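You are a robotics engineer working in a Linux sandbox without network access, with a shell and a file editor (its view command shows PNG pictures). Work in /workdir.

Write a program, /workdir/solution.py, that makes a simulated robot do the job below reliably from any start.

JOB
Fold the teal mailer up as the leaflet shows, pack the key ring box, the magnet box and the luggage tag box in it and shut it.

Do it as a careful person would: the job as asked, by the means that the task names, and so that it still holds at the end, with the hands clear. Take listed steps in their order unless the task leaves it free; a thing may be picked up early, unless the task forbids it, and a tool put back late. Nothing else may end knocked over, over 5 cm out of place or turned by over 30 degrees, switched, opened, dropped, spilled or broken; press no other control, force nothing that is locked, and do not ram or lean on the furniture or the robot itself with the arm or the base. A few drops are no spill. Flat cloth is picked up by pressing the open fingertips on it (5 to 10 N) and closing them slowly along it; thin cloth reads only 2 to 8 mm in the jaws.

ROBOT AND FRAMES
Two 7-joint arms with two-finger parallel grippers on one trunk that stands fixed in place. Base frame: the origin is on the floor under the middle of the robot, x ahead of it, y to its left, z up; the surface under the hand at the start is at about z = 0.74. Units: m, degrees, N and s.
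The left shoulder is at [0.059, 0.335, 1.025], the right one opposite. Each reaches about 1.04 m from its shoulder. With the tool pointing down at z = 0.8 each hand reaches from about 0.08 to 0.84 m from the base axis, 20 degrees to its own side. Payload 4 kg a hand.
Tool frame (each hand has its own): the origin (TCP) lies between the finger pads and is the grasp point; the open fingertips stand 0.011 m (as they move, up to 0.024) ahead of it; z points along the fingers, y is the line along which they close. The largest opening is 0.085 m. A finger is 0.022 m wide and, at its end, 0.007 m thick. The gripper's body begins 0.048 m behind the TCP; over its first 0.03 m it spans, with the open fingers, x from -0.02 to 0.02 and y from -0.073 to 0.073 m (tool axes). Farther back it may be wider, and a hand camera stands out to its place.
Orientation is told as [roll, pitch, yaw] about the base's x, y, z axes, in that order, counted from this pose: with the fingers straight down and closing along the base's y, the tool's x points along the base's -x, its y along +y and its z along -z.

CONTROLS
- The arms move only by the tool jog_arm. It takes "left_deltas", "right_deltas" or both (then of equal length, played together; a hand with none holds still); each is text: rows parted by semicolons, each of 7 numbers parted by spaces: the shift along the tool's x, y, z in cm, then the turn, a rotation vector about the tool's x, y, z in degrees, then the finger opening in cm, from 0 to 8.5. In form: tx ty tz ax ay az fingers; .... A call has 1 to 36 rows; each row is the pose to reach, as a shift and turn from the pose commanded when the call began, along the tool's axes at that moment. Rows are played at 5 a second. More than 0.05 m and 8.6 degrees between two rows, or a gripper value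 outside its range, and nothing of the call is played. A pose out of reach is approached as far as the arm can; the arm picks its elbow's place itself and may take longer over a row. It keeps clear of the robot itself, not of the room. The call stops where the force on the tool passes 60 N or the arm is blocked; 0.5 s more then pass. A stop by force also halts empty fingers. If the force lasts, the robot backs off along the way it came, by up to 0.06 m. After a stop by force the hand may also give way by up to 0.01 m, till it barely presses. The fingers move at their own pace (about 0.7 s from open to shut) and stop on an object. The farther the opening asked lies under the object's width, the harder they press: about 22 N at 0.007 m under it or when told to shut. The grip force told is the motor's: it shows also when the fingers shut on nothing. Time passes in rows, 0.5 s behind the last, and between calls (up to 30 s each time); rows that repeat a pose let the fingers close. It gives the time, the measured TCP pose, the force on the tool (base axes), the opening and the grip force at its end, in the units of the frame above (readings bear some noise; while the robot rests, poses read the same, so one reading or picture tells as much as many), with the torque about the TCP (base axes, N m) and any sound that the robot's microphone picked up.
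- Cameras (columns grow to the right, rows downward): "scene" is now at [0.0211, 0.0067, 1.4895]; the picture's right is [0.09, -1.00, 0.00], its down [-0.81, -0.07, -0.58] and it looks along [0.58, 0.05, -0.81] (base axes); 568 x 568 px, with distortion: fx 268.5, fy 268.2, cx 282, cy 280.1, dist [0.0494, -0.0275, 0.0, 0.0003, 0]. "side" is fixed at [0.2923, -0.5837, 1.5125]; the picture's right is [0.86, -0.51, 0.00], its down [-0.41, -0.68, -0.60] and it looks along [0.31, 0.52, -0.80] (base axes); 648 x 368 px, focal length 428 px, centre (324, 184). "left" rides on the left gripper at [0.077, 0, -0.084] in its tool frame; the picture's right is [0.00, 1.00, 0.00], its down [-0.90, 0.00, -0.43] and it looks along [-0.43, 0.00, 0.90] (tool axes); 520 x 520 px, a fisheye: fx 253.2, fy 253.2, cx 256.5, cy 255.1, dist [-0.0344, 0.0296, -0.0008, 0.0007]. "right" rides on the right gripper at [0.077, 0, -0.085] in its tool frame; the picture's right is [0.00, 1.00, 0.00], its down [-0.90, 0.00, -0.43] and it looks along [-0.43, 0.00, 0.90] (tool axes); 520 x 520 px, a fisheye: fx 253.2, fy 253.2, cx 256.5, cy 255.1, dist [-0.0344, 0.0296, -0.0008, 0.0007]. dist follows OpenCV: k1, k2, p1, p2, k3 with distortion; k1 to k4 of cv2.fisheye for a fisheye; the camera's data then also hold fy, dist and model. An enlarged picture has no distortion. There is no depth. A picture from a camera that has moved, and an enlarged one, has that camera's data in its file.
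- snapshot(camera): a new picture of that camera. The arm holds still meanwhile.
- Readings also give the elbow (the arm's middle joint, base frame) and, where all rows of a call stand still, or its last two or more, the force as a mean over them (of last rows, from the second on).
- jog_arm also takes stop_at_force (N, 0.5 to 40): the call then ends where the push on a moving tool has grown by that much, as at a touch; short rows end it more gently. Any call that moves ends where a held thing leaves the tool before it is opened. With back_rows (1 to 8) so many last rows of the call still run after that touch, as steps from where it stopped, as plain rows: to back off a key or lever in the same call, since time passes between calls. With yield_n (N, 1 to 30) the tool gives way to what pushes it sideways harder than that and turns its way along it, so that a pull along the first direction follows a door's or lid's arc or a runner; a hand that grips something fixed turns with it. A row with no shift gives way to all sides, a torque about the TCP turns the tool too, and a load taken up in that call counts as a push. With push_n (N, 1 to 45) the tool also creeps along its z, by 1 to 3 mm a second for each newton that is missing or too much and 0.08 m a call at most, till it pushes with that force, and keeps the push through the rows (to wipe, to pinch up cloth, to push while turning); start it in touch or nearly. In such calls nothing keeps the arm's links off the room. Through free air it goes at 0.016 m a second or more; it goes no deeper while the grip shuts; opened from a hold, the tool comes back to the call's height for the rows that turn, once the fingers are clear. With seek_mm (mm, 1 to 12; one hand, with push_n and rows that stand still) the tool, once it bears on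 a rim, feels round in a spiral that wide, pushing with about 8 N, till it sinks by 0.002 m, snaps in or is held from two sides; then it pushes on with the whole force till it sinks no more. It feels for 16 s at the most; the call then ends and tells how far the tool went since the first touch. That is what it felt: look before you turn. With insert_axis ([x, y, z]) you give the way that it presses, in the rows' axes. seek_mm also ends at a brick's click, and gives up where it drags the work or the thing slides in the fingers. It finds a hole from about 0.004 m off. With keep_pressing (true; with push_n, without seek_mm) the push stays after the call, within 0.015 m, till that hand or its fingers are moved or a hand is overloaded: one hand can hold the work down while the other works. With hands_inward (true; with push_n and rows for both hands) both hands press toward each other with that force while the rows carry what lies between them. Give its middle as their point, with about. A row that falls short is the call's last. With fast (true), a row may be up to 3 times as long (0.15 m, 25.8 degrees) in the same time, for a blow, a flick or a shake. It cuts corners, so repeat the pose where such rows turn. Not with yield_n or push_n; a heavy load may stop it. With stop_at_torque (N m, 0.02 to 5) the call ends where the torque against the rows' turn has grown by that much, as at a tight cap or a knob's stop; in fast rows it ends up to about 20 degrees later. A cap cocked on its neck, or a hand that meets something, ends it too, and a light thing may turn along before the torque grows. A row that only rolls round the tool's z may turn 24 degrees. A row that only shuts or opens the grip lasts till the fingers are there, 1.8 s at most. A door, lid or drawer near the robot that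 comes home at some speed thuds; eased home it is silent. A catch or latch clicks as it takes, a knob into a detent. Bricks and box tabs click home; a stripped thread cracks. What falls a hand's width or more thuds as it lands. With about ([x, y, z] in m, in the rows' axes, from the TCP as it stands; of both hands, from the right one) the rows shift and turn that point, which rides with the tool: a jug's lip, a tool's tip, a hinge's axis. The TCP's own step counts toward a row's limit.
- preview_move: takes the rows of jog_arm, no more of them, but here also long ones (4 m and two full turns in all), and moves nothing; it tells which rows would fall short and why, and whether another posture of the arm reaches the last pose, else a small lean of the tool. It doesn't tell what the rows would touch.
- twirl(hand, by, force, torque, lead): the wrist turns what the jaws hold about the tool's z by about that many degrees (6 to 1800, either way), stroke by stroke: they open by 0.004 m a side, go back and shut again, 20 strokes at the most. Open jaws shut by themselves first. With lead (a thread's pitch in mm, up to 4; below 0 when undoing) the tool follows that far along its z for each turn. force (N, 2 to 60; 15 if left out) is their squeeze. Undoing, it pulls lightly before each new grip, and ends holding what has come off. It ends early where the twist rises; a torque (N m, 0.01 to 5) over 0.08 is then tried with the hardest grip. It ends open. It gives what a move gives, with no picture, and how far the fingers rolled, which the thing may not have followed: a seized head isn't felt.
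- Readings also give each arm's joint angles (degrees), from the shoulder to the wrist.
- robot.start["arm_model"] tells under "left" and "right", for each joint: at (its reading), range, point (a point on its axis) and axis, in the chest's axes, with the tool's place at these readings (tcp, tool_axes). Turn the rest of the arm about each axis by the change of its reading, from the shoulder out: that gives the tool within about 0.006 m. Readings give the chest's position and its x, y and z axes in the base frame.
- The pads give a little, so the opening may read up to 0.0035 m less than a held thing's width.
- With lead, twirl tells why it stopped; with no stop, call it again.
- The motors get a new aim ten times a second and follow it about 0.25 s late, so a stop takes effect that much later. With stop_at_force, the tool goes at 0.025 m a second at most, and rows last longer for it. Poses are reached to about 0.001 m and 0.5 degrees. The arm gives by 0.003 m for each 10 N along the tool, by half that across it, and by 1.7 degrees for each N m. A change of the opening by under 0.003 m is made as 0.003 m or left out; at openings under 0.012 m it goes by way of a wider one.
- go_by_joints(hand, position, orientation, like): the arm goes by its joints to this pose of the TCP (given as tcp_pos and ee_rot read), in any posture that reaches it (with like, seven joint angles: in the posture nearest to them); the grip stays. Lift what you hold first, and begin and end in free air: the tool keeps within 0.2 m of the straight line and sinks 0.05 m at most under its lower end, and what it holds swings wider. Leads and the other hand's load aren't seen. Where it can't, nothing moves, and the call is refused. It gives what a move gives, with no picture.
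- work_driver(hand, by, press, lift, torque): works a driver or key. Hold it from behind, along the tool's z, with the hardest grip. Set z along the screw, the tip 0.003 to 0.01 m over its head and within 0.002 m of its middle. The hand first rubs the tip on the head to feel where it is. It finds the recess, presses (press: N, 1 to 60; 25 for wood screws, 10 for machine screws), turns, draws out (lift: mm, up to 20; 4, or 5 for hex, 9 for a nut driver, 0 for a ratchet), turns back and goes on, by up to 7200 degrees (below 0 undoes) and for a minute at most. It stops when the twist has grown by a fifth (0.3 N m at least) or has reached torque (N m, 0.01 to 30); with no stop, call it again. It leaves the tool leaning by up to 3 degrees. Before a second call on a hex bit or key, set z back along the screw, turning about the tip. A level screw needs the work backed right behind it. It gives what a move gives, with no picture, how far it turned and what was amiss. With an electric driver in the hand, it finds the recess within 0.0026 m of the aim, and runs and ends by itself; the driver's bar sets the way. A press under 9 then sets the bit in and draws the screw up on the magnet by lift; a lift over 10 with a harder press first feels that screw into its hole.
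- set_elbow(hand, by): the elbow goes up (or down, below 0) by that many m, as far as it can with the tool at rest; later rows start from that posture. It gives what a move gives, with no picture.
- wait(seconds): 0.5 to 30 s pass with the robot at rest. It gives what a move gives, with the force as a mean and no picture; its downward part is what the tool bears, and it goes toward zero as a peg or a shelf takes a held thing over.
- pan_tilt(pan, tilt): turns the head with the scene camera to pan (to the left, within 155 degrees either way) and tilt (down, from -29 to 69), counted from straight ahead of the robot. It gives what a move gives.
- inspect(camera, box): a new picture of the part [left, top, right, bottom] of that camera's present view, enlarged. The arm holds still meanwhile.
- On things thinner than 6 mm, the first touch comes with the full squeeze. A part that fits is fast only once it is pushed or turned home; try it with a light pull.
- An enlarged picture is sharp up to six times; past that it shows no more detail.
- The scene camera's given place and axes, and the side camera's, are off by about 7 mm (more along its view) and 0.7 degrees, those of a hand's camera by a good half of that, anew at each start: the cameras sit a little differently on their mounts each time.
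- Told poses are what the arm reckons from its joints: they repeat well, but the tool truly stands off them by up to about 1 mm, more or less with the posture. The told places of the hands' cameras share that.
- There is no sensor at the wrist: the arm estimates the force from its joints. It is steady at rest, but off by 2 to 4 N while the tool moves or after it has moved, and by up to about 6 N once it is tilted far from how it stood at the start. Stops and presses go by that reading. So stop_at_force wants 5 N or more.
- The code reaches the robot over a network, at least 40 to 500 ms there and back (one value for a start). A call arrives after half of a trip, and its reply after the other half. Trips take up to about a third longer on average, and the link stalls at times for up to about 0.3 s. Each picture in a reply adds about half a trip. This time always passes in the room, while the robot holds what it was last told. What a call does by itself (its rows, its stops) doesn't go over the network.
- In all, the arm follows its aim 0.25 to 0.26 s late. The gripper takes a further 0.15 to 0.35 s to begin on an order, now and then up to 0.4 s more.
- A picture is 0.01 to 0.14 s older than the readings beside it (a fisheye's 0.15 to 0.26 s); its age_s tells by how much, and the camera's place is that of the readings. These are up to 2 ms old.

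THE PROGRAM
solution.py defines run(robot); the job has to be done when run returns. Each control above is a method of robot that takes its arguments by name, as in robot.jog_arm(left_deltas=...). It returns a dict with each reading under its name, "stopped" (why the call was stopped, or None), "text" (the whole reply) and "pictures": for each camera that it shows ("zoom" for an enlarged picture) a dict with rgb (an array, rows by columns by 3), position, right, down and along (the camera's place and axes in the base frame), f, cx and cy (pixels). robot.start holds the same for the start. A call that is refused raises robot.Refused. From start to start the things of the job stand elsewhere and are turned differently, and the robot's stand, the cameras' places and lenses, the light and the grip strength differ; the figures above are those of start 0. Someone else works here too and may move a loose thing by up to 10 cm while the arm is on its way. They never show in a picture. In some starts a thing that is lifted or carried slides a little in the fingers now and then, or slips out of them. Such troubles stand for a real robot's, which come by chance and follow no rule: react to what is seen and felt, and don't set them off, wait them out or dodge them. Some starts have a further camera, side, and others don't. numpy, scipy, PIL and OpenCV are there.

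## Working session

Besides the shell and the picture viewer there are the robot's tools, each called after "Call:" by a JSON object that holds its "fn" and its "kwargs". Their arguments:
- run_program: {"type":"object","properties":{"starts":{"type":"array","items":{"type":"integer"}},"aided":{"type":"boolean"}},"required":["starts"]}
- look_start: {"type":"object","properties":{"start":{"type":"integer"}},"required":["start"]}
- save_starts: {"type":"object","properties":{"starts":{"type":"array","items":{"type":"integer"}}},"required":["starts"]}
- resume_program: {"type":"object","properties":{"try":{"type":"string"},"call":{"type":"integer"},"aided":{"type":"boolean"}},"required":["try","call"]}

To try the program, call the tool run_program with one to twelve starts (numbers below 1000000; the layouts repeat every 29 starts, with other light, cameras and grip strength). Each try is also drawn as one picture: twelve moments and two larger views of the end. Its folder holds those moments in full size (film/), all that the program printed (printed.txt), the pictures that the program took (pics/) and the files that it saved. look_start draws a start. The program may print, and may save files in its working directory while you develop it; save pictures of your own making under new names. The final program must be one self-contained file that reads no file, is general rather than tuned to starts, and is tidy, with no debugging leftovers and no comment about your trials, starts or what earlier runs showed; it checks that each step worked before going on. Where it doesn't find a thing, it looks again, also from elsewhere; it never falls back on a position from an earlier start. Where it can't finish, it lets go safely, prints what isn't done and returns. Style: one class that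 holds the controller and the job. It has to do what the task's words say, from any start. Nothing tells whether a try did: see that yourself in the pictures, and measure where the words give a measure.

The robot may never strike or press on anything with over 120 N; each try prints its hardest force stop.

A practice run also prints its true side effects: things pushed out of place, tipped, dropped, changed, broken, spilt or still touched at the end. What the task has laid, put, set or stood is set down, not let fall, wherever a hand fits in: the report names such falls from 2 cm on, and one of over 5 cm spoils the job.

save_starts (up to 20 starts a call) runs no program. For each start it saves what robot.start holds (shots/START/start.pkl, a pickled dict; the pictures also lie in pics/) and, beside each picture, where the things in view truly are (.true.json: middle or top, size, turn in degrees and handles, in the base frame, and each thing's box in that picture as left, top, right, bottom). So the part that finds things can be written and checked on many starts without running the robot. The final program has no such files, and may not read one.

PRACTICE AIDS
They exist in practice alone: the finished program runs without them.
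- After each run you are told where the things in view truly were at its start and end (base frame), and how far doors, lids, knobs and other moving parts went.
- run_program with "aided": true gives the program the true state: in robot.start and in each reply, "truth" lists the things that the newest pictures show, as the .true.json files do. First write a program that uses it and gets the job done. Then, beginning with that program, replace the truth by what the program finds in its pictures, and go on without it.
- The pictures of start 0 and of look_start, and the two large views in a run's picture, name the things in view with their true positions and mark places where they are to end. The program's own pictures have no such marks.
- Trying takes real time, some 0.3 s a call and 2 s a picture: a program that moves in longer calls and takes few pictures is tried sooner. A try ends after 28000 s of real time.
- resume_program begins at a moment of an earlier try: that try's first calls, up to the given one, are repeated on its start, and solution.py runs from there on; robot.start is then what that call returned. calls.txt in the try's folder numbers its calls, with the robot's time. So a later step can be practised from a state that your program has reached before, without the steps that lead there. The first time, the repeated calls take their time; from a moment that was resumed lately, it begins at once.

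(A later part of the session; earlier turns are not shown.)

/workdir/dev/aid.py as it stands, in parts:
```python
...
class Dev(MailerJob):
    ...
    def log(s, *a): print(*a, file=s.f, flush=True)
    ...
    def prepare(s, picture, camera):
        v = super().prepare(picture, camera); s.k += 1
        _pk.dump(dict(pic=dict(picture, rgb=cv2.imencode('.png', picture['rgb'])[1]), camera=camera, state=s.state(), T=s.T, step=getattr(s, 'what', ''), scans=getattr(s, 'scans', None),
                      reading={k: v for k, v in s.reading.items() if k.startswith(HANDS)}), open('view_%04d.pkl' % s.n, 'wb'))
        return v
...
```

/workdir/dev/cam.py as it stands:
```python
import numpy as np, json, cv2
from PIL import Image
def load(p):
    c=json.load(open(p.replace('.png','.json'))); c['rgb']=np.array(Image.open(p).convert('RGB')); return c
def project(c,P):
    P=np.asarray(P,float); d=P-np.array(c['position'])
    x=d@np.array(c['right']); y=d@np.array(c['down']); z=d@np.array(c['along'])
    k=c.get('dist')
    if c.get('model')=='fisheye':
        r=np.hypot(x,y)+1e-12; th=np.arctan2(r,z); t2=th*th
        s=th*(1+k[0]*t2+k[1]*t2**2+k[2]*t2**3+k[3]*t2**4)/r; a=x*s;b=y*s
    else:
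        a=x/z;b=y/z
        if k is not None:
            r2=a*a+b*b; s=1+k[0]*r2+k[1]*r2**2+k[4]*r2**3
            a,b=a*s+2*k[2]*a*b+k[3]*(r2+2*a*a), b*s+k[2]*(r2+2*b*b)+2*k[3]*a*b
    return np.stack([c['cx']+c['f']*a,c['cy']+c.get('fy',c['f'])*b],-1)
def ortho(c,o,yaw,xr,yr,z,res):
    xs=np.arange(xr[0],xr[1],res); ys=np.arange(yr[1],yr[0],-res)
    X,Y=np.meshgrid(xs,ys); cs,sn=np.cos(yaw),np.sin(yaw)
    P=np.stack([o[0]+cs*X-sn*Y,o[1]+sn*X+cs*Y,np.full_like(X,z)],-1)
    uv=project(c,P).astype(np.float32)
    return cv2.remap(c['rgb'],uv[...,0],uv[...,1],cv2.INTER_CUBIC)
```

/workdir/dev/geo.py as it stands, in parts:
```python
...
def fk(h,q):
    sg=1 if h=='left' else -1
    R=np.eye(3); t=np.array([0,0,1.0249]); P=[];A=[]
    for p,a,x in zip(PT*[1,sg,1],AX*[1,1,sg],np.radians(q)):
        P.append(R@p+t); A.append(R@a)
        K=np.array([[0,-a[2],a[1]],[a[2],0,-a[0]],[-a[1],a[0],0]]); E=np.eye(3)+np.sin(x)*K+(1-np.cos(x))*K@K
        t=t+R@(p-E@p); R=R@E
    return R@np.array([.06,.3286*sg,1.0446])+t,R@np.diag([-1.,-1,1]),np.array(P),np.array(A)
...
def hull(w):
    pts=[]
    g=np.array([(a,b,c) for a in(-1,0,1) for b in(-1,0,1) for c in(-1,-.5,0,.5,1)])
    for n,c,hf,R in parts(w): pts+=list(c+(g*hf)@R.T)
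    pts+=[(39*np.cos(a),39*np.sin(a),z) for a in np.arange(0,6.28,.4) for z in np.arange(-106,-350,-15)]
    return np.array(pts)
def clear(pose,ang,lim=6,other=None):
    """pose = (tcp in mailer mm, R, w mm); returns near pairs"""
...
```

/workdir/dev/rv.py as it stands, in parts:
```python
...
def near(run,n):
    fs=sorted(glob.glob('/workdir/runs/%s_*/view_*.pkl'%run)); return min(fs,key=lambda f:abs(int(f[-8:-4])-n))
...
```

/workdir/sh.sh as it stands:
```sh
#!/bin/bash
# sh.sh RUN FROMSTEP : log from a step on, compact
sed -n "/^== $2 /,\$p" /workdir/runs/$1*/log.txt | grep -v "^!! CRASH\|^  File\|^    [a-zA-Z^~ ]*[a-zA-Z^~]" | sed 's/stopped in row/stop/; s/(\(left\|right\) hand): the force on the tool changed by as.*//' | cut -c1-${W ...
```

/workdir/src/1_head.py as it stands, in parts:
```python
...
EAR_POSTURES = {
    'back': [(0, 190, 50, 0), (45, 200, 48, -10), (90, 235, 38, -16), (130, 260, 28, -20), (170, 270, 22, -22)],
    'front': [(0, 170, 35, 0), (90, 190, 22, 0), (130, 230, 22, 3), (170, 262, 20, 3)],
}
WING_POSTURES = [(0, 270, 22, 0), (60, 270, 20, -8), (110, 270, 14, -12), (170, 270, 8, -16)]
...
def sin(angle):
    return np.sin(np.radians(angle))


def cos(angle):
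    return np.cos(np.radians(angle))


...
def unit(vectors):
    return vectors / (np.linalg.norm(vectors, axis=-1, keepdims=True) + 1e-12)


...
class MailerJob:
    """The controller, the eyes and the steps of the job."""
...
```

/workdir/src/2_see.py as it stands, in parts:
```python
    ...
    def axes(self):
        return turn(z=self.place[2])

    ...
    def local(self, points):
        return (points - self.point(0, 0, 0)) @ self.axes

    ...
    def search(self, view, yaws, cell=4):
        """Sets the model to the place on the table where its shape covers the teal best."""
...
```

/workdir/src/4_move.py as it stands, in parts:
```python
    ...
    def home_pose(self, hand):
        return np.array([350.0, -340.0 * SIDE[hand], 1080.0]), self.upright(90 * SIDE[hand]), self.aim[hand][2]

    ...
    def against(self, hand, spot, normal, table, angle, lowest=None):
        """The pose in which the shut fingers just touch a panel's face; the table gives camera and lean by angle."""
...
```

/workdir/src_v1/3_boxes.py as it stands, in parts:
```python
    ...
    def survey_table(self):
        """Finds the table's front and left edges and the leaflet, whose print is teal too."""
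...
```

```bash
cd /workdir; ./sh.sh 051_start5 15 | sed -n '9,24p' | cut -c1-170; echo; ./sh.sh 051_start10 15 | sed -n '9,32p' | cut -c1-170; grep -h " table " runs/051*/log.txt | grep -v == | cut -c1-260
```

```text
   254 jog right tip [26.2 -8.4  3.9] F [-0.4  1.9  2.4] w 0.0 q [ 10  44 -24 108  28  23 128] stop 8 
   255 jog right tip [26.2 -8.   3.1] F [-7.1 -3.5 31.7] w 0.0 q [ 10  44 -25 108  28  23 128]  
 look 256 x1 [490.  -49.  -89.9] err [ 0.  -0.9 -0.1] q 0.98 {'rfe': (96, 90)} tilt 0 | bw=80 fw=83 lbe=-26 lfe=-23 rbe=88 rfe=90
 look 257 x1 [490.  -49.  -89.9] err [ 0.1 -0.9 -0.1] q 0.98 {'lbe': (-26, -26), 'rfe': (96, 90)} tilt 0 | bw=80 fw=83 lbe=-26 lfe=-23 rbe=88 rfe=90
   258 jog left tip [-155.9  116.6   71.8] F [-0.2 -0.2 -0.8] w 0.0 q [-21  60 -32  84 -31  48 125]  
   259 elbow [ 397.9  466.  1234.9] -> [ 402.  394. 1262.]  [-0.5  0.   0.3]
   260 jog left tip [-106.4  106.2   14.7] F [-0.1 -2.2 -0.7] w 0.0 q [ -6  62 -13  86 -56  49 143]  
   261 jog left tip [-127.5   62.3   15.7] F [ 0.  -1.3 -0.9] w 0.0 q [-10  58 -16  97 -59  44 154]  
   262 elbow [ 411.1  399.1 1247.1] -> [ 412.1  362.2 1254. ]  [0.6 0.8 0.3]
   263 jog left tip [-124.7   38.2   15.6] F [ 0.4 -0.9 -1.5] w 0.0 q [-24  62 -38 110 -62  18 176] stop 8 (left hand): the arm was blocked (upper arm on someth 
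!! TROUBLE 263 fold the left back ear in | stop 8 (left hand): the arm was blocked (upper arm on something outside); the commanded pose is now the measured one
   264 elbow [ 393.   485.9 1228.9] -> [ 393.   485.9 1228.9]  [-0.   0.1  0. ]
   265 jog left tip [-123.7   30.2   19.4] F [ 0.3  0.2 -0.8] w 0.0 q [-24  61 -38 111 -60  19 174] stop 2 (left hand): the arm was blocked (upper arm on someth 
!! TROUBLE 265 fold the left back ear in | stop 2 (left hand): the arm was blocked (upper arm on something outside); the commanded pose is now the measured one
   266 elbow [ 391.   485.8 1232. ] -> [ 391.   484.9 1232. ]  [-0.3  0.4 -0.1]
   267 jog left tip [-125.8   24.7   23.7] F [-0.7 -1.4  0.4] w 0.0 q [-24  60 -37 111 -58  20 172] stop 2 (left hand): the arm was blocked (upper arm on someth 

   233 jog right tip [26.  -7.7  4. ] F [ 0.4 -0.4  2.7] w 0.0 q [ 12  42 -23 113  29  19 125] stop 9 
   234 jog right tip [26.  -7.7  3.1] F [-7.  -6.5 30.9] w 0.0 q [ 12  42 -23 113  29  19 125]  
 look 235 x1 [462. -51. -90.] err [0.1 0.2 0.1] q 0.99 {'rfe': (104, 90)} tilt 0 | bw=81 fw=84 lbe=-24 lfe=-22 rbe=88 rfe=90
 look 236 x1 [462. -51. -90.] err [0.1 0.3 0.1] q 0.99 {'lbe': (-25, -24), 'rfe': (105, 90)} tilt 0 | bw=81 fw=84 lbe=-24 lfe=-22 rbe=88 rfe=90
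   237 jog left tip [-156.1  116.1   71.7] F [-1.5 -0.4  0.4] w 0.0 q [-21  58 -31  90 -35  45 130]  
   238 elbow [ 388.1  465.1 1251.1] -> [ 393.2  376.8 1277.8]  [-0.5  0.   0.2]
   239 jog left tip [-106.7  106.6   15.3] F [-0.8 -1.2 -0.8] w 0.0 q [ -3  59  -9  92 -63  50 150]  
   240 jog left tip [-127.2   62.5   15.3] F [-1.2 -1.3  1.3] w 0.0 q [ -8  56 -12 104 -67  44 162]  
   241 jog left tip [-112.9   22.6   13.5] F [0.  0.6 1.4] w 0.0 q [-27  65 -53 124 -28 -12 167]  
   242 elbow [ 394.   508.9 1209.1] -> [ 372.9  324.1 1306. ]  [0.1 0.1 0.1]
   243 jog left tip [-73.5  24.   13.2] F [-2.4  0.5  2.6] w 0.0 q [ 35  42   9 125  46 -24  98]  
   244 jog left tip [-71.9  26.3  12.5] F [-3.   0.3  0.8] w 0.0 q [ 37  42  10 124  45 -23  98]  
   246 jog left tip [-106.4   19.1   11.8] F [-0.7 -1.   2.1] w 0.0 q [  8  47  -5 126  62 -34  70]  
   247 jog left tip [-170.3   -0.2   39.6] F [-1.8 -1.9  1.3] w 0.0 q [ -4  44  -4 115 116 -42 -12]  
   248 jog left tip [-260.2  -20.3   89.8] F [-0.7 -0.8  1.4] w 0.0 q [ -1  31   9 117 131 -49 -34]  
   249 jog left tip [-259.3  -20.4  238.7] F [-1.  -0.5  2. ] w 0.0 q [  4  16  14 106 144 -69 -55]  
   250 go_ left tip [-390.8 -112.   315.1] F [ 0.4 -0.3  1.9] w 0.0 q [-12  -2 -10 103   0  80  92]  
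 look 251 x1 [463.  -50.  -89.9] err [-0.4 -0.5 -0. ] q 0.99 {'lbe': (90, 88), 'rfe': (107, 90)} tilt 0 | bw=82 fw=84 lbe=88 lfe=-22 rbe=88 rfe=90
!! ELBOW 0.5089 wall 582.0
== 16 fold the left front ear in (call 251)
 look 252 x1 [463.  -50.  -89.9] err [-0.  -0.4 -0. ] q 0.99 {'rfe': (106, 90)} tilt 0 | bw=82 fw=84 lbe=88 lfe=-22 rbe=88 rfe=90
 look 253 x1 [463.  -50.  -89.9] err [-0.  -0.4 -0. ] q 0.99 {'lfe': (-21, -22), 'rfe': (106, 90)} tilt 0 | bw=82 fw=84 lbe=88 lfe=-22 rbe=88 rfe=90
   254 jog left tip [-107.3 -108.5   14.6] F [ 0.1 -0.5 -0.5] w 0.0 q [-22  58 -54 132 -68 -10 137]  
   255 elbow [ 388.   468.  1249.8] -> [ 371.9  412.  1295.1]  [-0.2 -0.3 -0.5]
 table 296.0 746.0 584.0 {'scene': array([ 1.7, -6.5, -3. , -0.2,  0.4, -0.1]), 'left': array([  2.4,  -3.8, -10.6,  -0.5,  -0.1,  -0.2]), 'right': array([ 3. ,  0.9, -1.8, -0.4, -0.2,  0.2])}
 table 294.0 744.0 632.0 {'scene': array([-3.3,  8.1,  1.1, -0.2,  0.7, -0.2]), 'left': array([ 1.1, -1.3, -4.5, -0.8,  0.1,  0.3]), 'right': array([ 4.2, -2.3, -1.1,  0.2,  0.2,  0.2])}
 table 202.0 652.0 582.0 {'scene': array([7.2, 2. , 9.5, 0.3, 0.5, 0.4]), 'left': array([-0.6,  0.8, -9.2, -0.3,  0.4,  0. ]), 'right': array([ 0.4, -3.1,  6.4,  0.2,  0.2,  0.5])}
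 table 296.0 746.0 582.0 {'scene': array([ 3.8,  4. ,  4.2, -0.1, -0. ,  0.1]), 'left': array([ 0.8, -3.4,  0.5, -0.5, -0. ,  0.1]), 'right': array([ 6.5, -1.9,  3.1, -0.5, -0.6,  0.1])}
 table 294.0 744.0 584.0 {'scene': array([-3.6,  1.4,  5.9,  0.6,  0.2,  0.3]), 'left': array([ 1.9,  1.9, -2.4, -0.3,  0.4,  0.1]), 'right': array([-1.2, -0.3,  2.2,  0.1,  0.4,  0.1])}
 table 246.0 696.0 536.0 {'scene': array([ 4.4, -1.5, 14.3, -0.2, -1.1,  0.2]), 'left': array([-2. , -3.8, -1. ,  0. , -0.2,  0.1]), 'right': array([-0.9, -3.7,  3. , -0.5,  0.2,  0.3])}
 table 248.0 698.0 684.0 {'scene': array([ 3.9, -1.5, -6.1,  0.3, -0.6,  0.7]), 'left': array([-0.3,  1.6, -1.8,  0.1, -0.2,  0.1]), 'right': array([ 2.3,  2. , -8.8,  0.3,  0.1, -0.4])}
 table 292.0 742.0 682.0 {'scene': array([-0.8, -4. ,  0.3, -0.6, -0.4, -0.2]), 'left': array([-0.1, -1.3, -2.7,  0.2,  0.4, -0.3]), 'right': array([ 2.5,  3.6,  4.3,  0.5,  0.6, -0.5])}
```

```bash
cd /workdir && cat > dev/elb.py <<'EOF'
import re,sys,glob,numpy as np,collections
D=collections.defaultdict(list)
for f in sorted(glob.glob('/workdir/runs/%s_*/log.txt'%sys.argv[1])):
    step=None;m={}
    for l in open(f):
        if l.startswith('=='): step=l.split('(')[0][3:]
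        g=re.search(r'(\d+) (jog|go_) left tip (\[.*?\]).* q \[(.*?)\]',l)
        if g:
            q=np.array(g[4].split(),float); y=335-420*np.sin(np.radians(q[1]))*np.sin(np.radians(q[0]))
            if y>m.get(step,(0,))[0]: m[step]=(y,f.split('/')[3],g[1],g[3],q.astype(int).tolist())
    for k,v in m.items(): D[k].append(v)
for k,v in sorted(D.items(),key=lambda kv:int(kv[0].split()[0])):
    b=max(v); 
    if b[0]>430: print('%-36s'%k,[int(x[0]) for x in v],b[1:])
EOF
python3 dev/elb.py 051; for s in 0 1 2 3 4 5 6 7 8 9 10 11 12 13 14 15 16 17 18 19; do python3 - <<EOF
import json,glob
print($s,end=' ')
EOF
done; echo; sed -n 70,120p dev/geo.py
```

```text
15 fold the left back ear in         [500, 500, 507, 500, 500, 486, 503, 507] ('051_start10', '241', '[-112.9   22.6   13.5]', [-27, 65, -53, 124, -28, -12, 167])
16 fold the left front ear in        [433, 462, 478, 426, 426, 469, 467] ('051_start10', '256', '[-127.2  -64.5   14.3]', [-24, 57, -52, 125, 55, 10, 19])
21 roll the left side wall in        [459, 455, 454, 459, 462, 446, 453] ('051_start4', '385', '[-216.1   -4.9   79.7]', [-26, 44, -50, 110, 24, 33, 149])
22 pack the key ring box             [365, 330, 340, 339, 347, 474] ('051_start7', '446', '[-513.7 -123.2   69.9]', [-52, 25, -32, 136, 36, 16, 165])
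26 fold the left wing in             [439, 436, 440, 439, 452, 427] ('051_start4', '501', '[-220.2  -40.3  150.2]', [-30, 34, -53, 107, 10, 46, 159])
27 fold the flap                     [411, 413, 435, 411, 415, 415] ('051_start10', '459', '[-170.1    0.3  150. ]', [-24, 36, -40, 108, -20, 40, 96])
0 1 2 3 4 5 6 7 8 9 10 11 12 13 14 15 16 17 18 19 
        B.append(('sup',np.array([0,s*(h+9.5),tz-24]),np.array([8,3.5,17]),I))
        link('lnk',(s*(h+7.5),tz-44),(s*13,-79),18,6)
        link('fol',(s*(h+10),tz-44),(s*(h+26),tz-51),13,6)
        link('cpl',(s*(h+26),tz-51),(s*(57+6*f),-68-23*f),13,6.5)
        link('drv',(s*(57+6*f),-68-23*f),(s*31,-86),8,8)
    B.append(('palm',np.array([0,0,-66]),np.array([13,24,15]),I))
    B.append(('palm',np.array([0,0,-93]),np.array([13,43,15]),I))
    B.append(('block',np.array([-43.5,0,-104]),np.array([12,14,18.5]),I))
    B.append(('cam',np.array([82,0,-103]),np.array([13,13,13]),Ry(-25)))
    B.append(('stalk',np.array([54,0,-118]),np.array([20,5,5]),Ry(-25)))
    B.append(('vis',np.array([55,0,-157]),np.array([23,46,13]),I))
    return B
def sdf(pts,w):
    """pts in the tool frame -> dict part -> distances"""
    D={}
    for n,c,hf,R in parts(w):
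        q=np.abs((pts-c)@R)-hf; d=np.linalg.norm(np.maximum(q,0),axis=1)+np.minimum(q.max(1),0)
        D[n]=np.minimum(D.get(n,1e9),d)
    q=np.stack([np.hypot(pts[:,0],pts[:,1])-39,np.abs(pts[:,2]+230)-124],1)
    D['base']=np.linalg.norm(np.maximum(q,0),axis=1)+np.minimum(q.max(1),0)
    return D
def hull(w):
    pts=[]
    g=np.array([(a,b,c) for a in(-1,0,1) for b in(-1,0,1) for c in(-1,-.5,0,.5,1)])
    for n,c,hf,R in parts(w): pts+=list(c+(g*hf)@R.T)
    pts+=[(39*np.cos(a),39*np.sin(a),z) for a in np.arange(0,6.28,.4) for z in np.arange(-106,-350,-15)]
    return np.array(pts)
def clear(pose,ang,lim=6,other=None):
    """pose = (tcp in mailer mm, R, w mm); returns near pairs"""
    p,R,w=pose; out={}
    for n,pts in cloud(ang).items():
        for k,d in sdf((pts-p)@R,w).items():
            if d.min()-1.5<lim: out[k+':'+n]=round(float(d.min()-1.5),1)
    z=(hull(w)@R.T+p)[:,2].min()
    if z<lim: out['table']=round(float(z),1)
    if other is not None:
        pts=hull(other[2])@other[1].T+other[0]
        d=min(v.min() for v in sdf((pts-p)@R,w).values())
        if d<30: out['hand']=round(float(d),1)
    return out
def mori(yaw=0,lean=0,toward=0):
    x=np.array([np.cos(np.radians(yaw)),np.sin(np.radians(yaw)),0]); z=np.array([0,0,-1.]); t=np.radians(toward)
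    return rv([-np.sin(t),np.cos(t),0],lean)@np.stack([x,np.cross(z,x),z],1)
def mtip(xyz,R,w=0.,off=(0,0,0)): return (np.array(xyz,float)-R@(np.array([0,0,tiplen(w/1000)*1000])+off),R,w)
def reach(h,poses,o=(0.45,0),q0=READY):
    M=Rz(-90); q=np.array(q0,float); out=[]
    cur=fk(h,q)[:2]
    for p,R,w in poses:
        P=np.array([*o,0.74])+M@p/1000; Q=M@R
        v=Rot.from_matrix(cur[1].T@Q).as_rotvec(); n=int(max(np.linalg.norm(v)/0.25,np.linalg.norm(P-cur[0])/0.08))+1
        for k in range(1,n+1): q,e=ik(h,cur[0]+(P-cur[0])*k/n,cur[1]@Rot.from_rotvec(v*k/n).as_matrix(),q)
```

```bash
cd /workdir/dev && cat off.py | head -30; cat > sw.py <<'EOF'
import sys; sys.path.insert(0,'/workdir/dev')
import numpy as np, glob, pickle
from scipy.optimize import least_squares
from scipy.spatial.transform import Rotation as Rot
from geo import fk
ns={}; exec(''.join(open(f).read() for f in sorted(glob.glob('/workdir/src/[0-9]_*.py'))),ns); globals().update(ns)
class R: start=pickle.load(open('/workdir/shots/0/start.pkl','rb'))
J=MailerJob(R)
def top(pose,q0,h='left',y=None):
    p,A,_=pose
    def f(q):
        t,Q,P,_=fk(h,q); n=np.cross(P[5]-P[1],[0,0,1]); n/=np.linalg.norm(n)
        return np.r_[1000*t-p,300*Rot.from_matrix(A@Q.T).as_rotvec(),(1000*(P[3]-P[1])@n if y is None else 1000*P[3][1]-y)]
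    r=least_squares(f,q0); return r.x,1000*fk(h,r.x)[2][3],r.cost
def earpose(hand,end,angle):
    sign=1 if end=='back' else -1
    inside, outside = max(angle, 0), min(angle, 0)
    spot = np.array([95 + 31 * cos(inside) - 37 * (1 - cos(outside)), sign * (51.5 - 31 * sin(inside) - 46.5 * sin(outside)), 0])
    return J.against(hand, spot, np.array([sin(inside), sign * cos(inside), 0]), EAR_POSTURES[end], angle, 7)
if __name__=='__main__':
  for x in (455,490):
    J.place=np.array([x,-50,-90.])
    for end in ('back','front'):
        q=np.array([0,50,0,100,120,-50,-30.]); print(x,end)
        for a in range(-60,171,23):
            q,e,c=top(earpose('left',end,a),q); print('  ',a,q.round().astype(int),e.round(),round(c))
EOF
python3 sw.py
```

```text
import sys,os,pickle,json,time,types
sys.path.insert(0,'/workdir/dev')
import numpy as np, cv2
from PIL import Image
np.set_printoptions(suppress=True,linewidth=200,precision=1)
import glob
src=''.join(open(f).read() for f in sorted(glob.glob('/workdir/src/[0-9]_*.py')))
exec(compile(src,'all','exec'))
from cam import load
class Fake:
    def __init__(s,i=8): s.start=pickle.load(open(f'/workdir/shots/{i}/start.pkl','rb'))
if not hasattr(MailerJob,'measured'): MailerJob.measured=lambda s,h:(1000*np.array(s.reading[h+'_tcp_pos']),Rotation.from_euler('xyz',s.reading[h+'_ee_rot'],degrees=True).as_matrix()@FINGERS_DOWN,1000*s.reading[h+'_opening'])
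def truth(i):
    t=json.load(open(f'/workdir/shots/{i}/pics/000_scene.true.json')); return {x['name']:x for x in t['things']}
def draw(j,v,S=1):
    im=np.clip(v['rgb']*200,0,255).astype(np.uint8); im=cv2.resize(im,None,fx=S,fy=S,interpolation=cv2.INTER_CUBIC)
    ch,px,n=j.contour(v); sup=j.find_edges(v['teal'],px,n,2)[1]>0.03
    for p,s in zip(px,sup): cv2.circle(im,tuple(int(a) for a in np.clip(((p+0.5)*S-0.5)*16,-1e5,1e5)),16,(255,255,0) if s>0.5 else (255,0,0),-1,cv2.LINE_AA,4)
    return im
def sheet(ims,cols=3,size=600,labels=None):
    ims=[cv2.resize(i,(size,size*ims[0].shape[0]//ims[0].shape[1]),interpolation=cv2.INTER_AREA) for i in ims]
    for k,l in enumerate(labels or []): cv2.putText(ims[k],str(l),(4,16),0,0.5,(0,0,255),1,cv2.LINE_AA)
    ims+=[ims[0]*0]*(-len(ims)%cols)
    Image.fromarray(np.vstack([np.hstack(ims[k:k+cols]) for k in range(0,len(ims),cols)])).save('/workdir/m.png')
455 back
   -60 [  3  58   1  94 109 -55 -25] [ 416.  320. 1249.] 0
   -37 [  1  57   1  97 109 -55 -22] [ 413.  327. 1254.] 0
   -14 [  1  56   1 101 108 -55 -19] [ 409.  332. 1259.] 0
   9 [  0  55   1 106 104 -53 -10] [ 403.  333. 1269.] 0
   32 [  1  52   1 114  93 -49   8] [ 394.  329. 1281.] 0
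   55 [  4  50   1 121  81 -46  30] [ 383.  314. 1294.] 0
   78 [  9  47   1 126  69 -41  55] [ 366.  284. 1310.] 0
   101 [ 17  45   1 128  56 -36  78] [ 347.  249. 1322.] 0
   124 [ 24  43   1 128  45 -28  97] [ 322.  218. 1335.] 0
   147 [ 29  41   1 126  36 -22 109] [ 306.  199. 1340.] 0
   170 [ 33  41   1 123  28 -17 119] [ 296.  185. 1342.] 0
455 front
   -60 [ 17  41   2 135  80 -35 -17] [ 328.  255. 1341.] 0
   -37 [ 14  41   2 133  85 -35 -20] [ 332.  267. 1340.] 0
   -14 [ 12  42   2 130  90 -35 -24] [ 335.  275. 1339.] 0
   9 [ 12  42   1 127  96 -34 -28] [ 334.  276. 1340.] 0
   32 [ 14  41   1 124 103 -31 -33] [ 327.  268. 1344.] 0
   55 [ 17  40   1 120 111 -29 -40] [ 322.  256. 1346.] 0
   78 [ 20  40   1 117 121 -27 -47] [ 316.  241. 1347.] 0
   101 [ 23  41   1 114 128 -28 -44] [ 315.  229. 1344.] 0
   124 [ 24  42   1 111 132 -30 -26] [ 318.  222. 1340.] 0
   147 [ 26  42   1 110 134 -30 -11] [ 314.  212. 1339.] 0
   170 [ 28  41   1 110 135 -29   4] [ 307.  202. 1340.] 0
490 back
   -60 [  2  60   1  86 113 -57 -31] [ 425.  320. 1234.] 0
   -37 [  1  59   1  89 112 -57 -28] [ 422.  328. 1239.] 0
   -14 [  1  58   1  93 111 -56 -25] [ 418.  332. 1247.] 0
   9 [  0  56   1  99 107 -54 -17] [ 410.  333. 1258.] 0
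   32 [  1  54   1 108  97 -50   1] [ 400.  330. 1273.] 0
   55 [  4  51   1 115  87 -46  22] [ 388.  315. 1288.] 0
   78 [  9  48   1 119  76 -40  47] [ 371.  288. 1305.] 0
   101 [ 15  46   1 122  65 -33  69] [ 353.  255. 1317.] 0
   124 [ 22  44   1 122  54 -26  88] [ 332.  226. 1329.] 0
   147 [ 27  43   1 120  47 -19  99] [ 318.  207. 1334.] 0
   170 [ 30  43   1 117  42 -14 107] [ 310.  192. 1335.] 0
490 front
   -60 [ 15  42   1 129  90 -35 -26] [ 334.  262. 1337.] 0
   -37 [ 13  42   1 127  94 -35 -29] [ 338.  273. 1336.] 0
   -14 [ 11  43   1 124  98 -36 -33] [ 342.  280. 1333.] 0
   9 [ 11  43   1 121 104 -35 -37] [ 342.  280. 1333.] 0
   32 [ 13  42   1 117 111 -33 -42] [ 338.  272. 1336.] 0
   55 [ 16  42   1 114 119 -31 -48] [ 334.  259. 1337.] 0
   78 [ 19  42   1 110 128 -30 -54] [ 330.  245. 1337.] 0
   101 [ 21  43   1 107 134 -31 -49] [ 329.  233. 1333.] 0
   124 [ 22  44   1 104 137 -34 -31] [ 332.  225. 1328.] 0
   147 [ 24  44   1 103 139 -34 -15] [ 329.  215. 1327.] 0
   170 [ 26  44   1 104 140 -33   0] [ 323.  205. 1329.] 0
```

```bash
cd /workdir/dev && cat > sw2.py <<'EOF'
from sw import *
import geo
np.set_printoptions(suppress=True,linewidth=200)
hand='left'
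def pose(x, z, lean, opening=60, face=6.3, up=0, bow=0):
    return J.pose(hand, (x, -17 + 36 * bow, z), 270, (lean, -4 - 31 * bow), opening, (11, opening / 2 + face, -up))
def standing(angle):
    length, up = (119.8, 0) if angle > 70 else (129.8, 10)
    return pose(98.2 + length * cos(angle) + 1.5 * sin(angle), 1.5 + length * sin(angle), 20, face=9, up=up)
def tipping(angle):
    return pose(98.2 + 54 * cos(angle) + 2 * sin(angle), 64.6 + 54 * sin(angle) - 2 * cos(angle), 20 - (angle - 90) / 18, bow=(angle - 90) / 90)
def hanging(angle):
    x = 91.4 - 50 * cos(angle) - 1.5 * sin(angle)
    return pose(x, 64.6 - 50 * sin(angle) + 1.5 * cos(angle), max(0, 15 - angle / 2), 100.5 - x, 0, bow=1)
J.place=np.array([490,-50,-90.])
for q0 in ([0,40,0,100,0,40,170],[0,40,0,100,170,-40,0]):
    q=np.array(q0,float); print('roll')
    for p in [pose(250,160,20),standing(22),standing(90),tipping(120),tipping(150),tipping(180),hanging(30),hanging(90)]:
        q,e,c=top(p,q); print('  ',q.round().astype(int),e.round(),round(c))
def wing(angle):
    spot = np.array([87 + 34 * cos(angle), 54 - 34 * sin(angle), 116])
    return J.against(hand, spot, np.array([sin(angle), cos(angle), 0]), WING_POSTURES, angle)
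q=np.array([0,40,0,100,0,40,170.]); print('wing')
for p in [wing(-24),wing(60),wing(110),wing(160),J.pose(hand, (220, -40, 150), 270, (20, 0))]:
    q,e,c=top(p,q); print('  ',q.round().astype(int),e.round(),round(c))
qh=top(J.home_pose('left'),[-25,2,-25,100,0,80,90])[0]; qh=np.array([-22,-2,-19,102,-1,80,93.])
for x in (455,490):
  J.place=np.array([x,-50,-90.])
  for end in ('back','front'):
    sign=1 if end=='back' else -1
    p=earpose('left',end,-60); p=(p[0]+J.axes@[-70,10*sign,150],p[1],0)
    q,e,c=top(p,[0,50,0,100,120,-50,-30.]); print(x,end,q.round(),e.round())
    for t in np.linspace(0,1,9):
        T,Q,P,_=fk('left',qh+(q-qh)*t); H=geo.hull(0)@Q.T+1000*T
        print('    tip',J.local(1000*T+24*Q[:,2]).round(),'ymax',H[:,1].max().round(),'wrist',(1000*P[5]).round(),'xmax',H[:,0].max().round())
EOF
python3 sw2.py
```

```text
roll
   [ -2  24   1 109 -28  48 202] [ 231.  340. 1409.] 0
   [  3  38   1 115 -45  30 218] [ 320.  322. 1356.] 0
   [ 19  30   1 108 -32  36 187] [ 261.  267. 1389.] 0
   [ 26  29   1 113 -34  20 185] [ 244.  245. 1394.] 0
   [ 33  31   1 119 -91   1 238] [ 244.  215. 1386.] 0
   [ 40  37   1 125 -25 -21 168] [ 259.  173. 1361.] 0
   [ 49  41   1 114 -90 -25 227] [ 243.  124. 1343.] 0
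   [ 48  43   1 118 -75 -25 213] [ 258.  121. 1332.] 0
roll
   [ -2  24   1 109 152 -48  22] [ 231.  340. 1409.] 0
   [  3  38   1 115 135 -30  38] [ 320.  322. 1356.] 0
   [ 19  30   1 108 148 -36   7] [ 261.  267. 1389.] 0
   [ 26  29   1 113 147 -20   4] [ 244.  245. 1394.] 0
   [ 33  31   1 119  95  -1  53] [ 244.  215. 1386.] 0
   [ 40  37   1 125 154  21 -12] [ 258.  173. 1361.] 0
   [ 49  41   1 114  90  25  47] [ 243.  124. 1343.] 0
   [ 48  43   1 118 104  25  33] [ 258.  121. 1332.] 0
wing
   [ 16  40   1  84 -28  53 181] [ 324.  259. 1345.] 0
   [ 20  31   1 103 -30  35 184] [ 265.  259. 1385.] 0
   [ 30  30   1 104 -14  29 162] [ 243.  231. 1391.] 0
   [ 36  32   1  99   2  31 143] [ 243.  202. 1382.] 0
   [  7  22   1 110 -27  49 192] [ 219.  315. 1414.] 0
455 back [ -5.  43.   1.  90. 124. -68. -42.] [ 343.  362. 1335.]
    tip [-387. -104.  317.] ymax 394.0 wrist [ 352.  339. 1390.] xmax 417.0
    tip [-477.   13.  314.] ymax 459.0 wrist [ 386.  354. 1369.] xmax 510.0
    tip [-532.  129.  338.] ymax 498.0 wrist [ 420.  366. 1344.] xmax 595.0
    tip [-533.  234.  367.] ymax 502.0 wrist [ 452.  375. 1315.] xmax 697.0
    tip [-479.  314.  379.] ymax 470.0 wrist [ 482.  382. 1282.] xmax 774.0
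    tip [-386.  350.  358.] ymax 429.0 wrist [ 509.  385. 1245.] xmax 808.0
    tip [-284.  327.  303.] ymax 438.0 wrist [ 534.  387. 1206.] xmax 789.0
    tip [-206.  244.  230.] ymax 439.0 wrist [ 555.  386. 1164.] xmax 718.0
    tip [-178.  117.  166.] ymax 436.0 wrist [ 573.  383. 1121.] xmax 639.0
455 front [  3.  13.   1. 132. 128. -47. -62.] [ 157.  330. 1434.]
    tip [-387. -104.  317.] ymax 394.0 wrist [ 352.  339. 1390.] xmax 417.0
    tip [-471.  -37.  303.] ymax 450.0 wrist [ 359.  341. 1361.] xmax 466.0
    tip [-521.   35.  313.] ymax 482.0 wrist [ 363.  340. 1332.] xmax 514.0
    tip [-521.  105.  327.] ymax 482.0 wrist [ 365.  339. 1303.] xmax 569.0
    tip [-469.  157.  328.] ymax 447.0 wrist [ 365.  336. 1276.] xmax 619.0
    tip [-381.  169.  303.] ymax 389.0 wrist [ 361.  332. 1249.] xmax 629.0
    tip [-284.  126.  256.] ymax 375.0 wrist [ 356.  328. 1223.] xmax 586.0
    tip [-208.   26.  202.] ymax 375.0 wrist [ 348.  323. 1199.] xmax 504.0
    tip [-178. -117.  164.] ymax 372.0 wrist [ 338.  319. 1177.] xmax 404.0
490 back [ -5.  46.   1.  82. 125. -71. -46.] [ 362.  362. 1316.]
    tip [-387. -139.  317.] ymax 394.0 wrist [ 352.  339. 1390.] xmax 417.0
    tip [-478.  -13.  319.] ymax 460.0 wrist [ 390.  355. 1372.] xmax 517.0
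    tip [-533.  110.  348.] ymax 499.0 wrist [ 428.  368. 1349.] xmax 610.0
    tip [-533.  221.  383.] ymax 503.0 wrist [ 464.  378. 1321.] xmax 719.0
    tip [-477.  305.  400.] ymax 469.0 wrist [ 499.  384. 1288.] xmax 800.0
    tip [-381.  343.  381.] ymax 432.0 wrist [ 531.  388. 1251.] xmax 836.0
    tip [-277.  322.  323.] ymax 440.0 wrist [ 560.  389. 1211.] xmax 819.0
    tip [-201.  241.  242.] ymax 440.0 wrist [ 586.  387. 1167.] xmax 750.0
    tip [-178.  117.  166.] ymax 436.0 wrist [ 608.  383. 1121.] xmax 674.0
490 front [  3.  17.   1. 126. 130. -49. -64.] [ 183.  329. 1427.]
    tip [-387. -139.  317.] ymax 394.0 wrist [ 352.  339. 1390.] xmax 417.0
    tip [-473.  -66.  305.] ymax 452.0 wrist [ 362.  342. 1363.] xmax 472.0
    tip [-523.   12.  317.] ymax 484.0 wrist [ 371.  342. 1335.] xmax 525.0
    tip [-521.   88.  335.] ymax 483.0 wrist [ 377.  341. 1307.] xmax 587.0
    tip [-468.  144.  337.] ymax 447.0 wrist [ 381.  338. 1279.] xmax 641.0
    tip [-379.  160.  313.] ymax 388.0 wrist [ 382.  334. 1252.] xmax 655.0
    tip [-280.  120.  265.] ymax 377.0 wrist [ 381.  330. 1226.] xmax 615.0
    tip [-205.   22.  207.] ymax 376.0 wrist [ 378.  324. 1201.] xmax 535.0
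    tip [-178. -117.  164.] ymax 372.0 wrist [ 373.  319. 1177.] xmax 439.0
```

```bash
cd /workdir/dev && cat > sw3.py <<'EOF'
from sw import *
import geo
np.set_printoptions(suppress=True,linewidth=200)
qh=np.array([-22,-2,-19,102,-1,80,93.])
for x in (455,490):
  J.place=np.array([x,-50,-90.])
  for xyz,cam,lean in (((190,-20,290),200,(40,-10)),((190,30,250),190,(25,-35)),((200,40,220),190,(25,-40)),((170,60,280),190,(20,-45)),((200,20,200),190,(30,-25))):
    p=J.pose('left',xyz,cam,lean)
    q,e,c=top(p,[0,30,0,120,100,-30,-20.]); 
    L=[];T0=1000*fk('left',qh)[0]; u=unit(p[0]-T0)
    for t in np.linspace(0,1,21):
        T,Q,P,_=fk('left',qh+(q-qh)*t); H=geo.hull(0)@Q.T+1000*T; d=1000*T-T0
        L.append((H[:,1].max(),H[:,0].max(),-H[:,2].min()+740,np.linalg.norm(d-u*np.clip(d@u,0,np.linalg.norm(p[0]-T0)))))
    print(x,xyz,cam,lean,q.round(),e.round(),'ymax xmax -zmin dev',np.max(L,0).round())
for i in range(20):
    class R: start=pickle.load(open('/workdir/shots/%d/start.pkl'%i,'rb'))
    j=MailerJob(R); j.overview=j.prepare(R.start['pictures']['scene'],'scene'); j.survey_table(); print(i,j.edge,j.left_edge,end=' | ')
EOF
python3 sw3.py
```

```text
455 (190, -20, 290) 200 (40, -10) [ -3.   7.   1. 114. 132. -61. -41.] [ 112.  338. 1442.] ymax xmax -zmin dev [ 498.  687. -282.  331.]
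455 (190, 30, 250) 190 (25, -35) [ 14.   2.   1. 130. 114. -16. -34.] [  75.  332. 1445.] ymax xmax -zmin dev [ 471.  606. -243.  218.]
455 (200, 40, 220) 190 (25, -40) [ 14.   7.   2. 138.  57. -18.  26.] [ 110.  323. 1443.] ymax xmax -zmin dev [ 423.  547. -213.  140.]
455 (170, 60, 280) 190 (20, -45) [ 26.   2.   1. 130. 116.   1. -41.] [  73.  329. 1446.] ymax xmax -zmin dev [ 459.  598. -274.  195.]
455 (200, 20, 200) 190 (30, -25) [  5.  11.   1. 129. 111. -30. -24.] [ 137.  329. 1439.] ymax xmax -zmin dev [ 482.  623. -193.  239.]
490 (190, -20, 290) 200 (40, -10) [ -3.  12.   1. 108. 132. -62. -42.] [ 144.  340. 1437.] ymax xmax -zmin dev [ 498.  709. -282.  340.]
490 (190, 30, 250) 190 (25, -35) [ 13.   6.   1. 125. 115. -18. -34.] [ 106.  325. 1443.] ymax xmax -zmin dev [ 475.  632. -243.  230.]
490 (200, 40, 220) 190 (25, -40) [ 12.  11.   2. 132.  63. -18.  21.] [ 138.  319. 1438.] ymax xmax -zmin dev [ 432.  579. -213.  154.]
490 (170, 60, 280) 190 (20, -45) [ 23.   6.   1. 125.  89.  -1. -12.] [ 101.  318. 1444.] ymax xmax -zmin dev [ 434.  602. -274.  169.]
490 (200, 20, 200) 190 (30, -25) [  4.  14.   1. 123. 113. -31. -27.] [ 165.  327. 1432.] ymax xmax -zmin dev [ 486.  652. -193.  253.]
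0 294.0 590.0 | 1 304.0 652.0 | 2 346.0 648.0 | 3 300.0 592.0 | 4 284.0 580.0 | 5 242.0 526.0 | 6 186.0 680.0 | 7 244.0 664.0 | 8 300.0 718.0 | 9 300.0 680.0 | 10 194.0 604.0 | 11 192.0 542.0 | 12 186.0 578.0 | 13 198.0 678.0 | 14 198.0 798.0 | 15 302.0 726.0 | 16 252.0 610.0 | 17 348.0 518.0 | 18 342.0 762.0 | 19 294.0 452.0 | 
```

```bash
cd /workdir/dev && cat > sw3.py <<'EOF'
from sw import *
import geo
np.set_printoptions(suppress=True,linewidth=200)
qh=np.array([-22,-2,-19,102,-1,80,93.])
ANG=dict(fw=85,bw=82,lbe=-25,lfe=-25,rbe=88,rfe=88)
for x in (455,490):
  J.place=np.array([x,-50,-90.])
  for xyz,cam,lean in (((200,40,110),190,(25,-40)),((210,60,110),190,(25,-40)),((210,60,110),190,(30,-35)),((220,60,100),200,(20,-40)),((220,40,100),200,(30,-30)),((230,80,120),200,(25,-45))):
    p=J.pose('left',xyz,cam,lean)
    q,e,c=top(p,[0,30,0,120,80,-30,0.]); 
    L=[];T0=1000*fk('left',qh)[0]; u=unit(p[0]-T0); near={}
    for t in np.linspace(0,1,11):
        T,Q,P,_=fk('left',qh+(q-qh)*t); H=geo.hull(0)@Q.T+1000*T; d=1000*T-T0
        L.append((H[:,1].max(),H[:,0].max(),-H[:,2].min()+740,np.linalg.norm(d-u*np.clip(d@u,0,np.linalg.norm(p[0]-T0)))))
        near.update(geo.clear((J.local(1000*T),J.axes.T@Q,0),ANG,50))
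    print(x,xyz,cam,lean,q.round(),e.round(),'ymax xmax -zmin dev',np.max(L,0).round(),near,np.linalg.norm(P[5]-P[1]).round(3))
EOF
python3 sw3.py
```

```text
455 (200, 40, 110) 190 (25, -40) [ 14.  30.   2. 146.  23. -43.  64.] [ 264.  286. 1390.] ymax xmax -zmin dev [ 398.  533. -102.  111.] {} 0.239
455 (210, 60, 110) 190 (25, -40) [ 10.  30.   2. 143.  27. -41.  62.] [ 269.  297. 1389.] ymax xmax -zmin dev [ 405.  548. -103.  117.] {} 0.256
455 (210, 60, 110) 190 (30, -35) [  4.  30.   2. 139.  48. -38.  47.] [ 270.  321. 1389.] ymax xmax -zmin dev [ 433.  568. -102.  157.] {} 0.279
455 (220, 60, 100) 200 (20, -40) [ 14.  30.   2. 143.  18. -38.  79.] [ 266.  285. 1389.] ymax xmax -zmin dev [396. 539. -95.  91.] {} 0.256
455 (220, 40, 100) 200 (30, -30) [  1.  29.   2. 138.  59. -35.  48.] [ 265.  331. 1393.] ymax xmax -zmin dev [448. 566. -93. 174.] {} 0.283
455 (230, 80, 120) 200 (25, -45) [  7.  32.   2. 144.  27. -48.  77.] [ 283.  310. 1381.] ymax xmax -zmin dev [ 410.  563. -111.  116.] {} 0.252
490 (200, 40, 110) 190 (25, -40) [ 12.  31.   2. 140.  27. -39.  61.] [ 271.  291. 1387.] ymax xmax -zmin dev [ 403.  560. -103.  115.] {} 0.272
490 (210, 60, 110) 190 (25, -40) [  9.  31.   2. 136.  31. -37.  58.] [ 277.  300. 1384.] ymax xmax -zmin dev [ 410.  578. -103.  121.] {} 0.29
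490 (210, 60, 110) 190 (30, -35) [  3.  32.   2. 132.  53. -35.  41.] [ 280.  322. 1383.] ymax xmax -zmin dev [ 438.  598. -102.  163.] {} 0.313
490 (220, 60, 100) 200 (20, -40) [ 12.  31.   2. 136.  22. -33.  76.] [ 275.  289. 1384.] ymax xmax -zmin dev [399. 568. -95.  95.] {} 0.29
490 (220, 40, 100) 200 (30, -30) [  1.  31.   2. 132.  65. -33.  41.] [ 276.  331. 1386.] ymax xmax -zmin dev [454. 597. -93. 183.] {} 0.317
490 (230, 80, 120) 200 (25, -45) [  6.  33.   2. 137.  30. -43.  74.] [ 289.  312. 1378.] ymax xmax -zmin dev [ 414.  593. -113.  118.] {} 0.286
```

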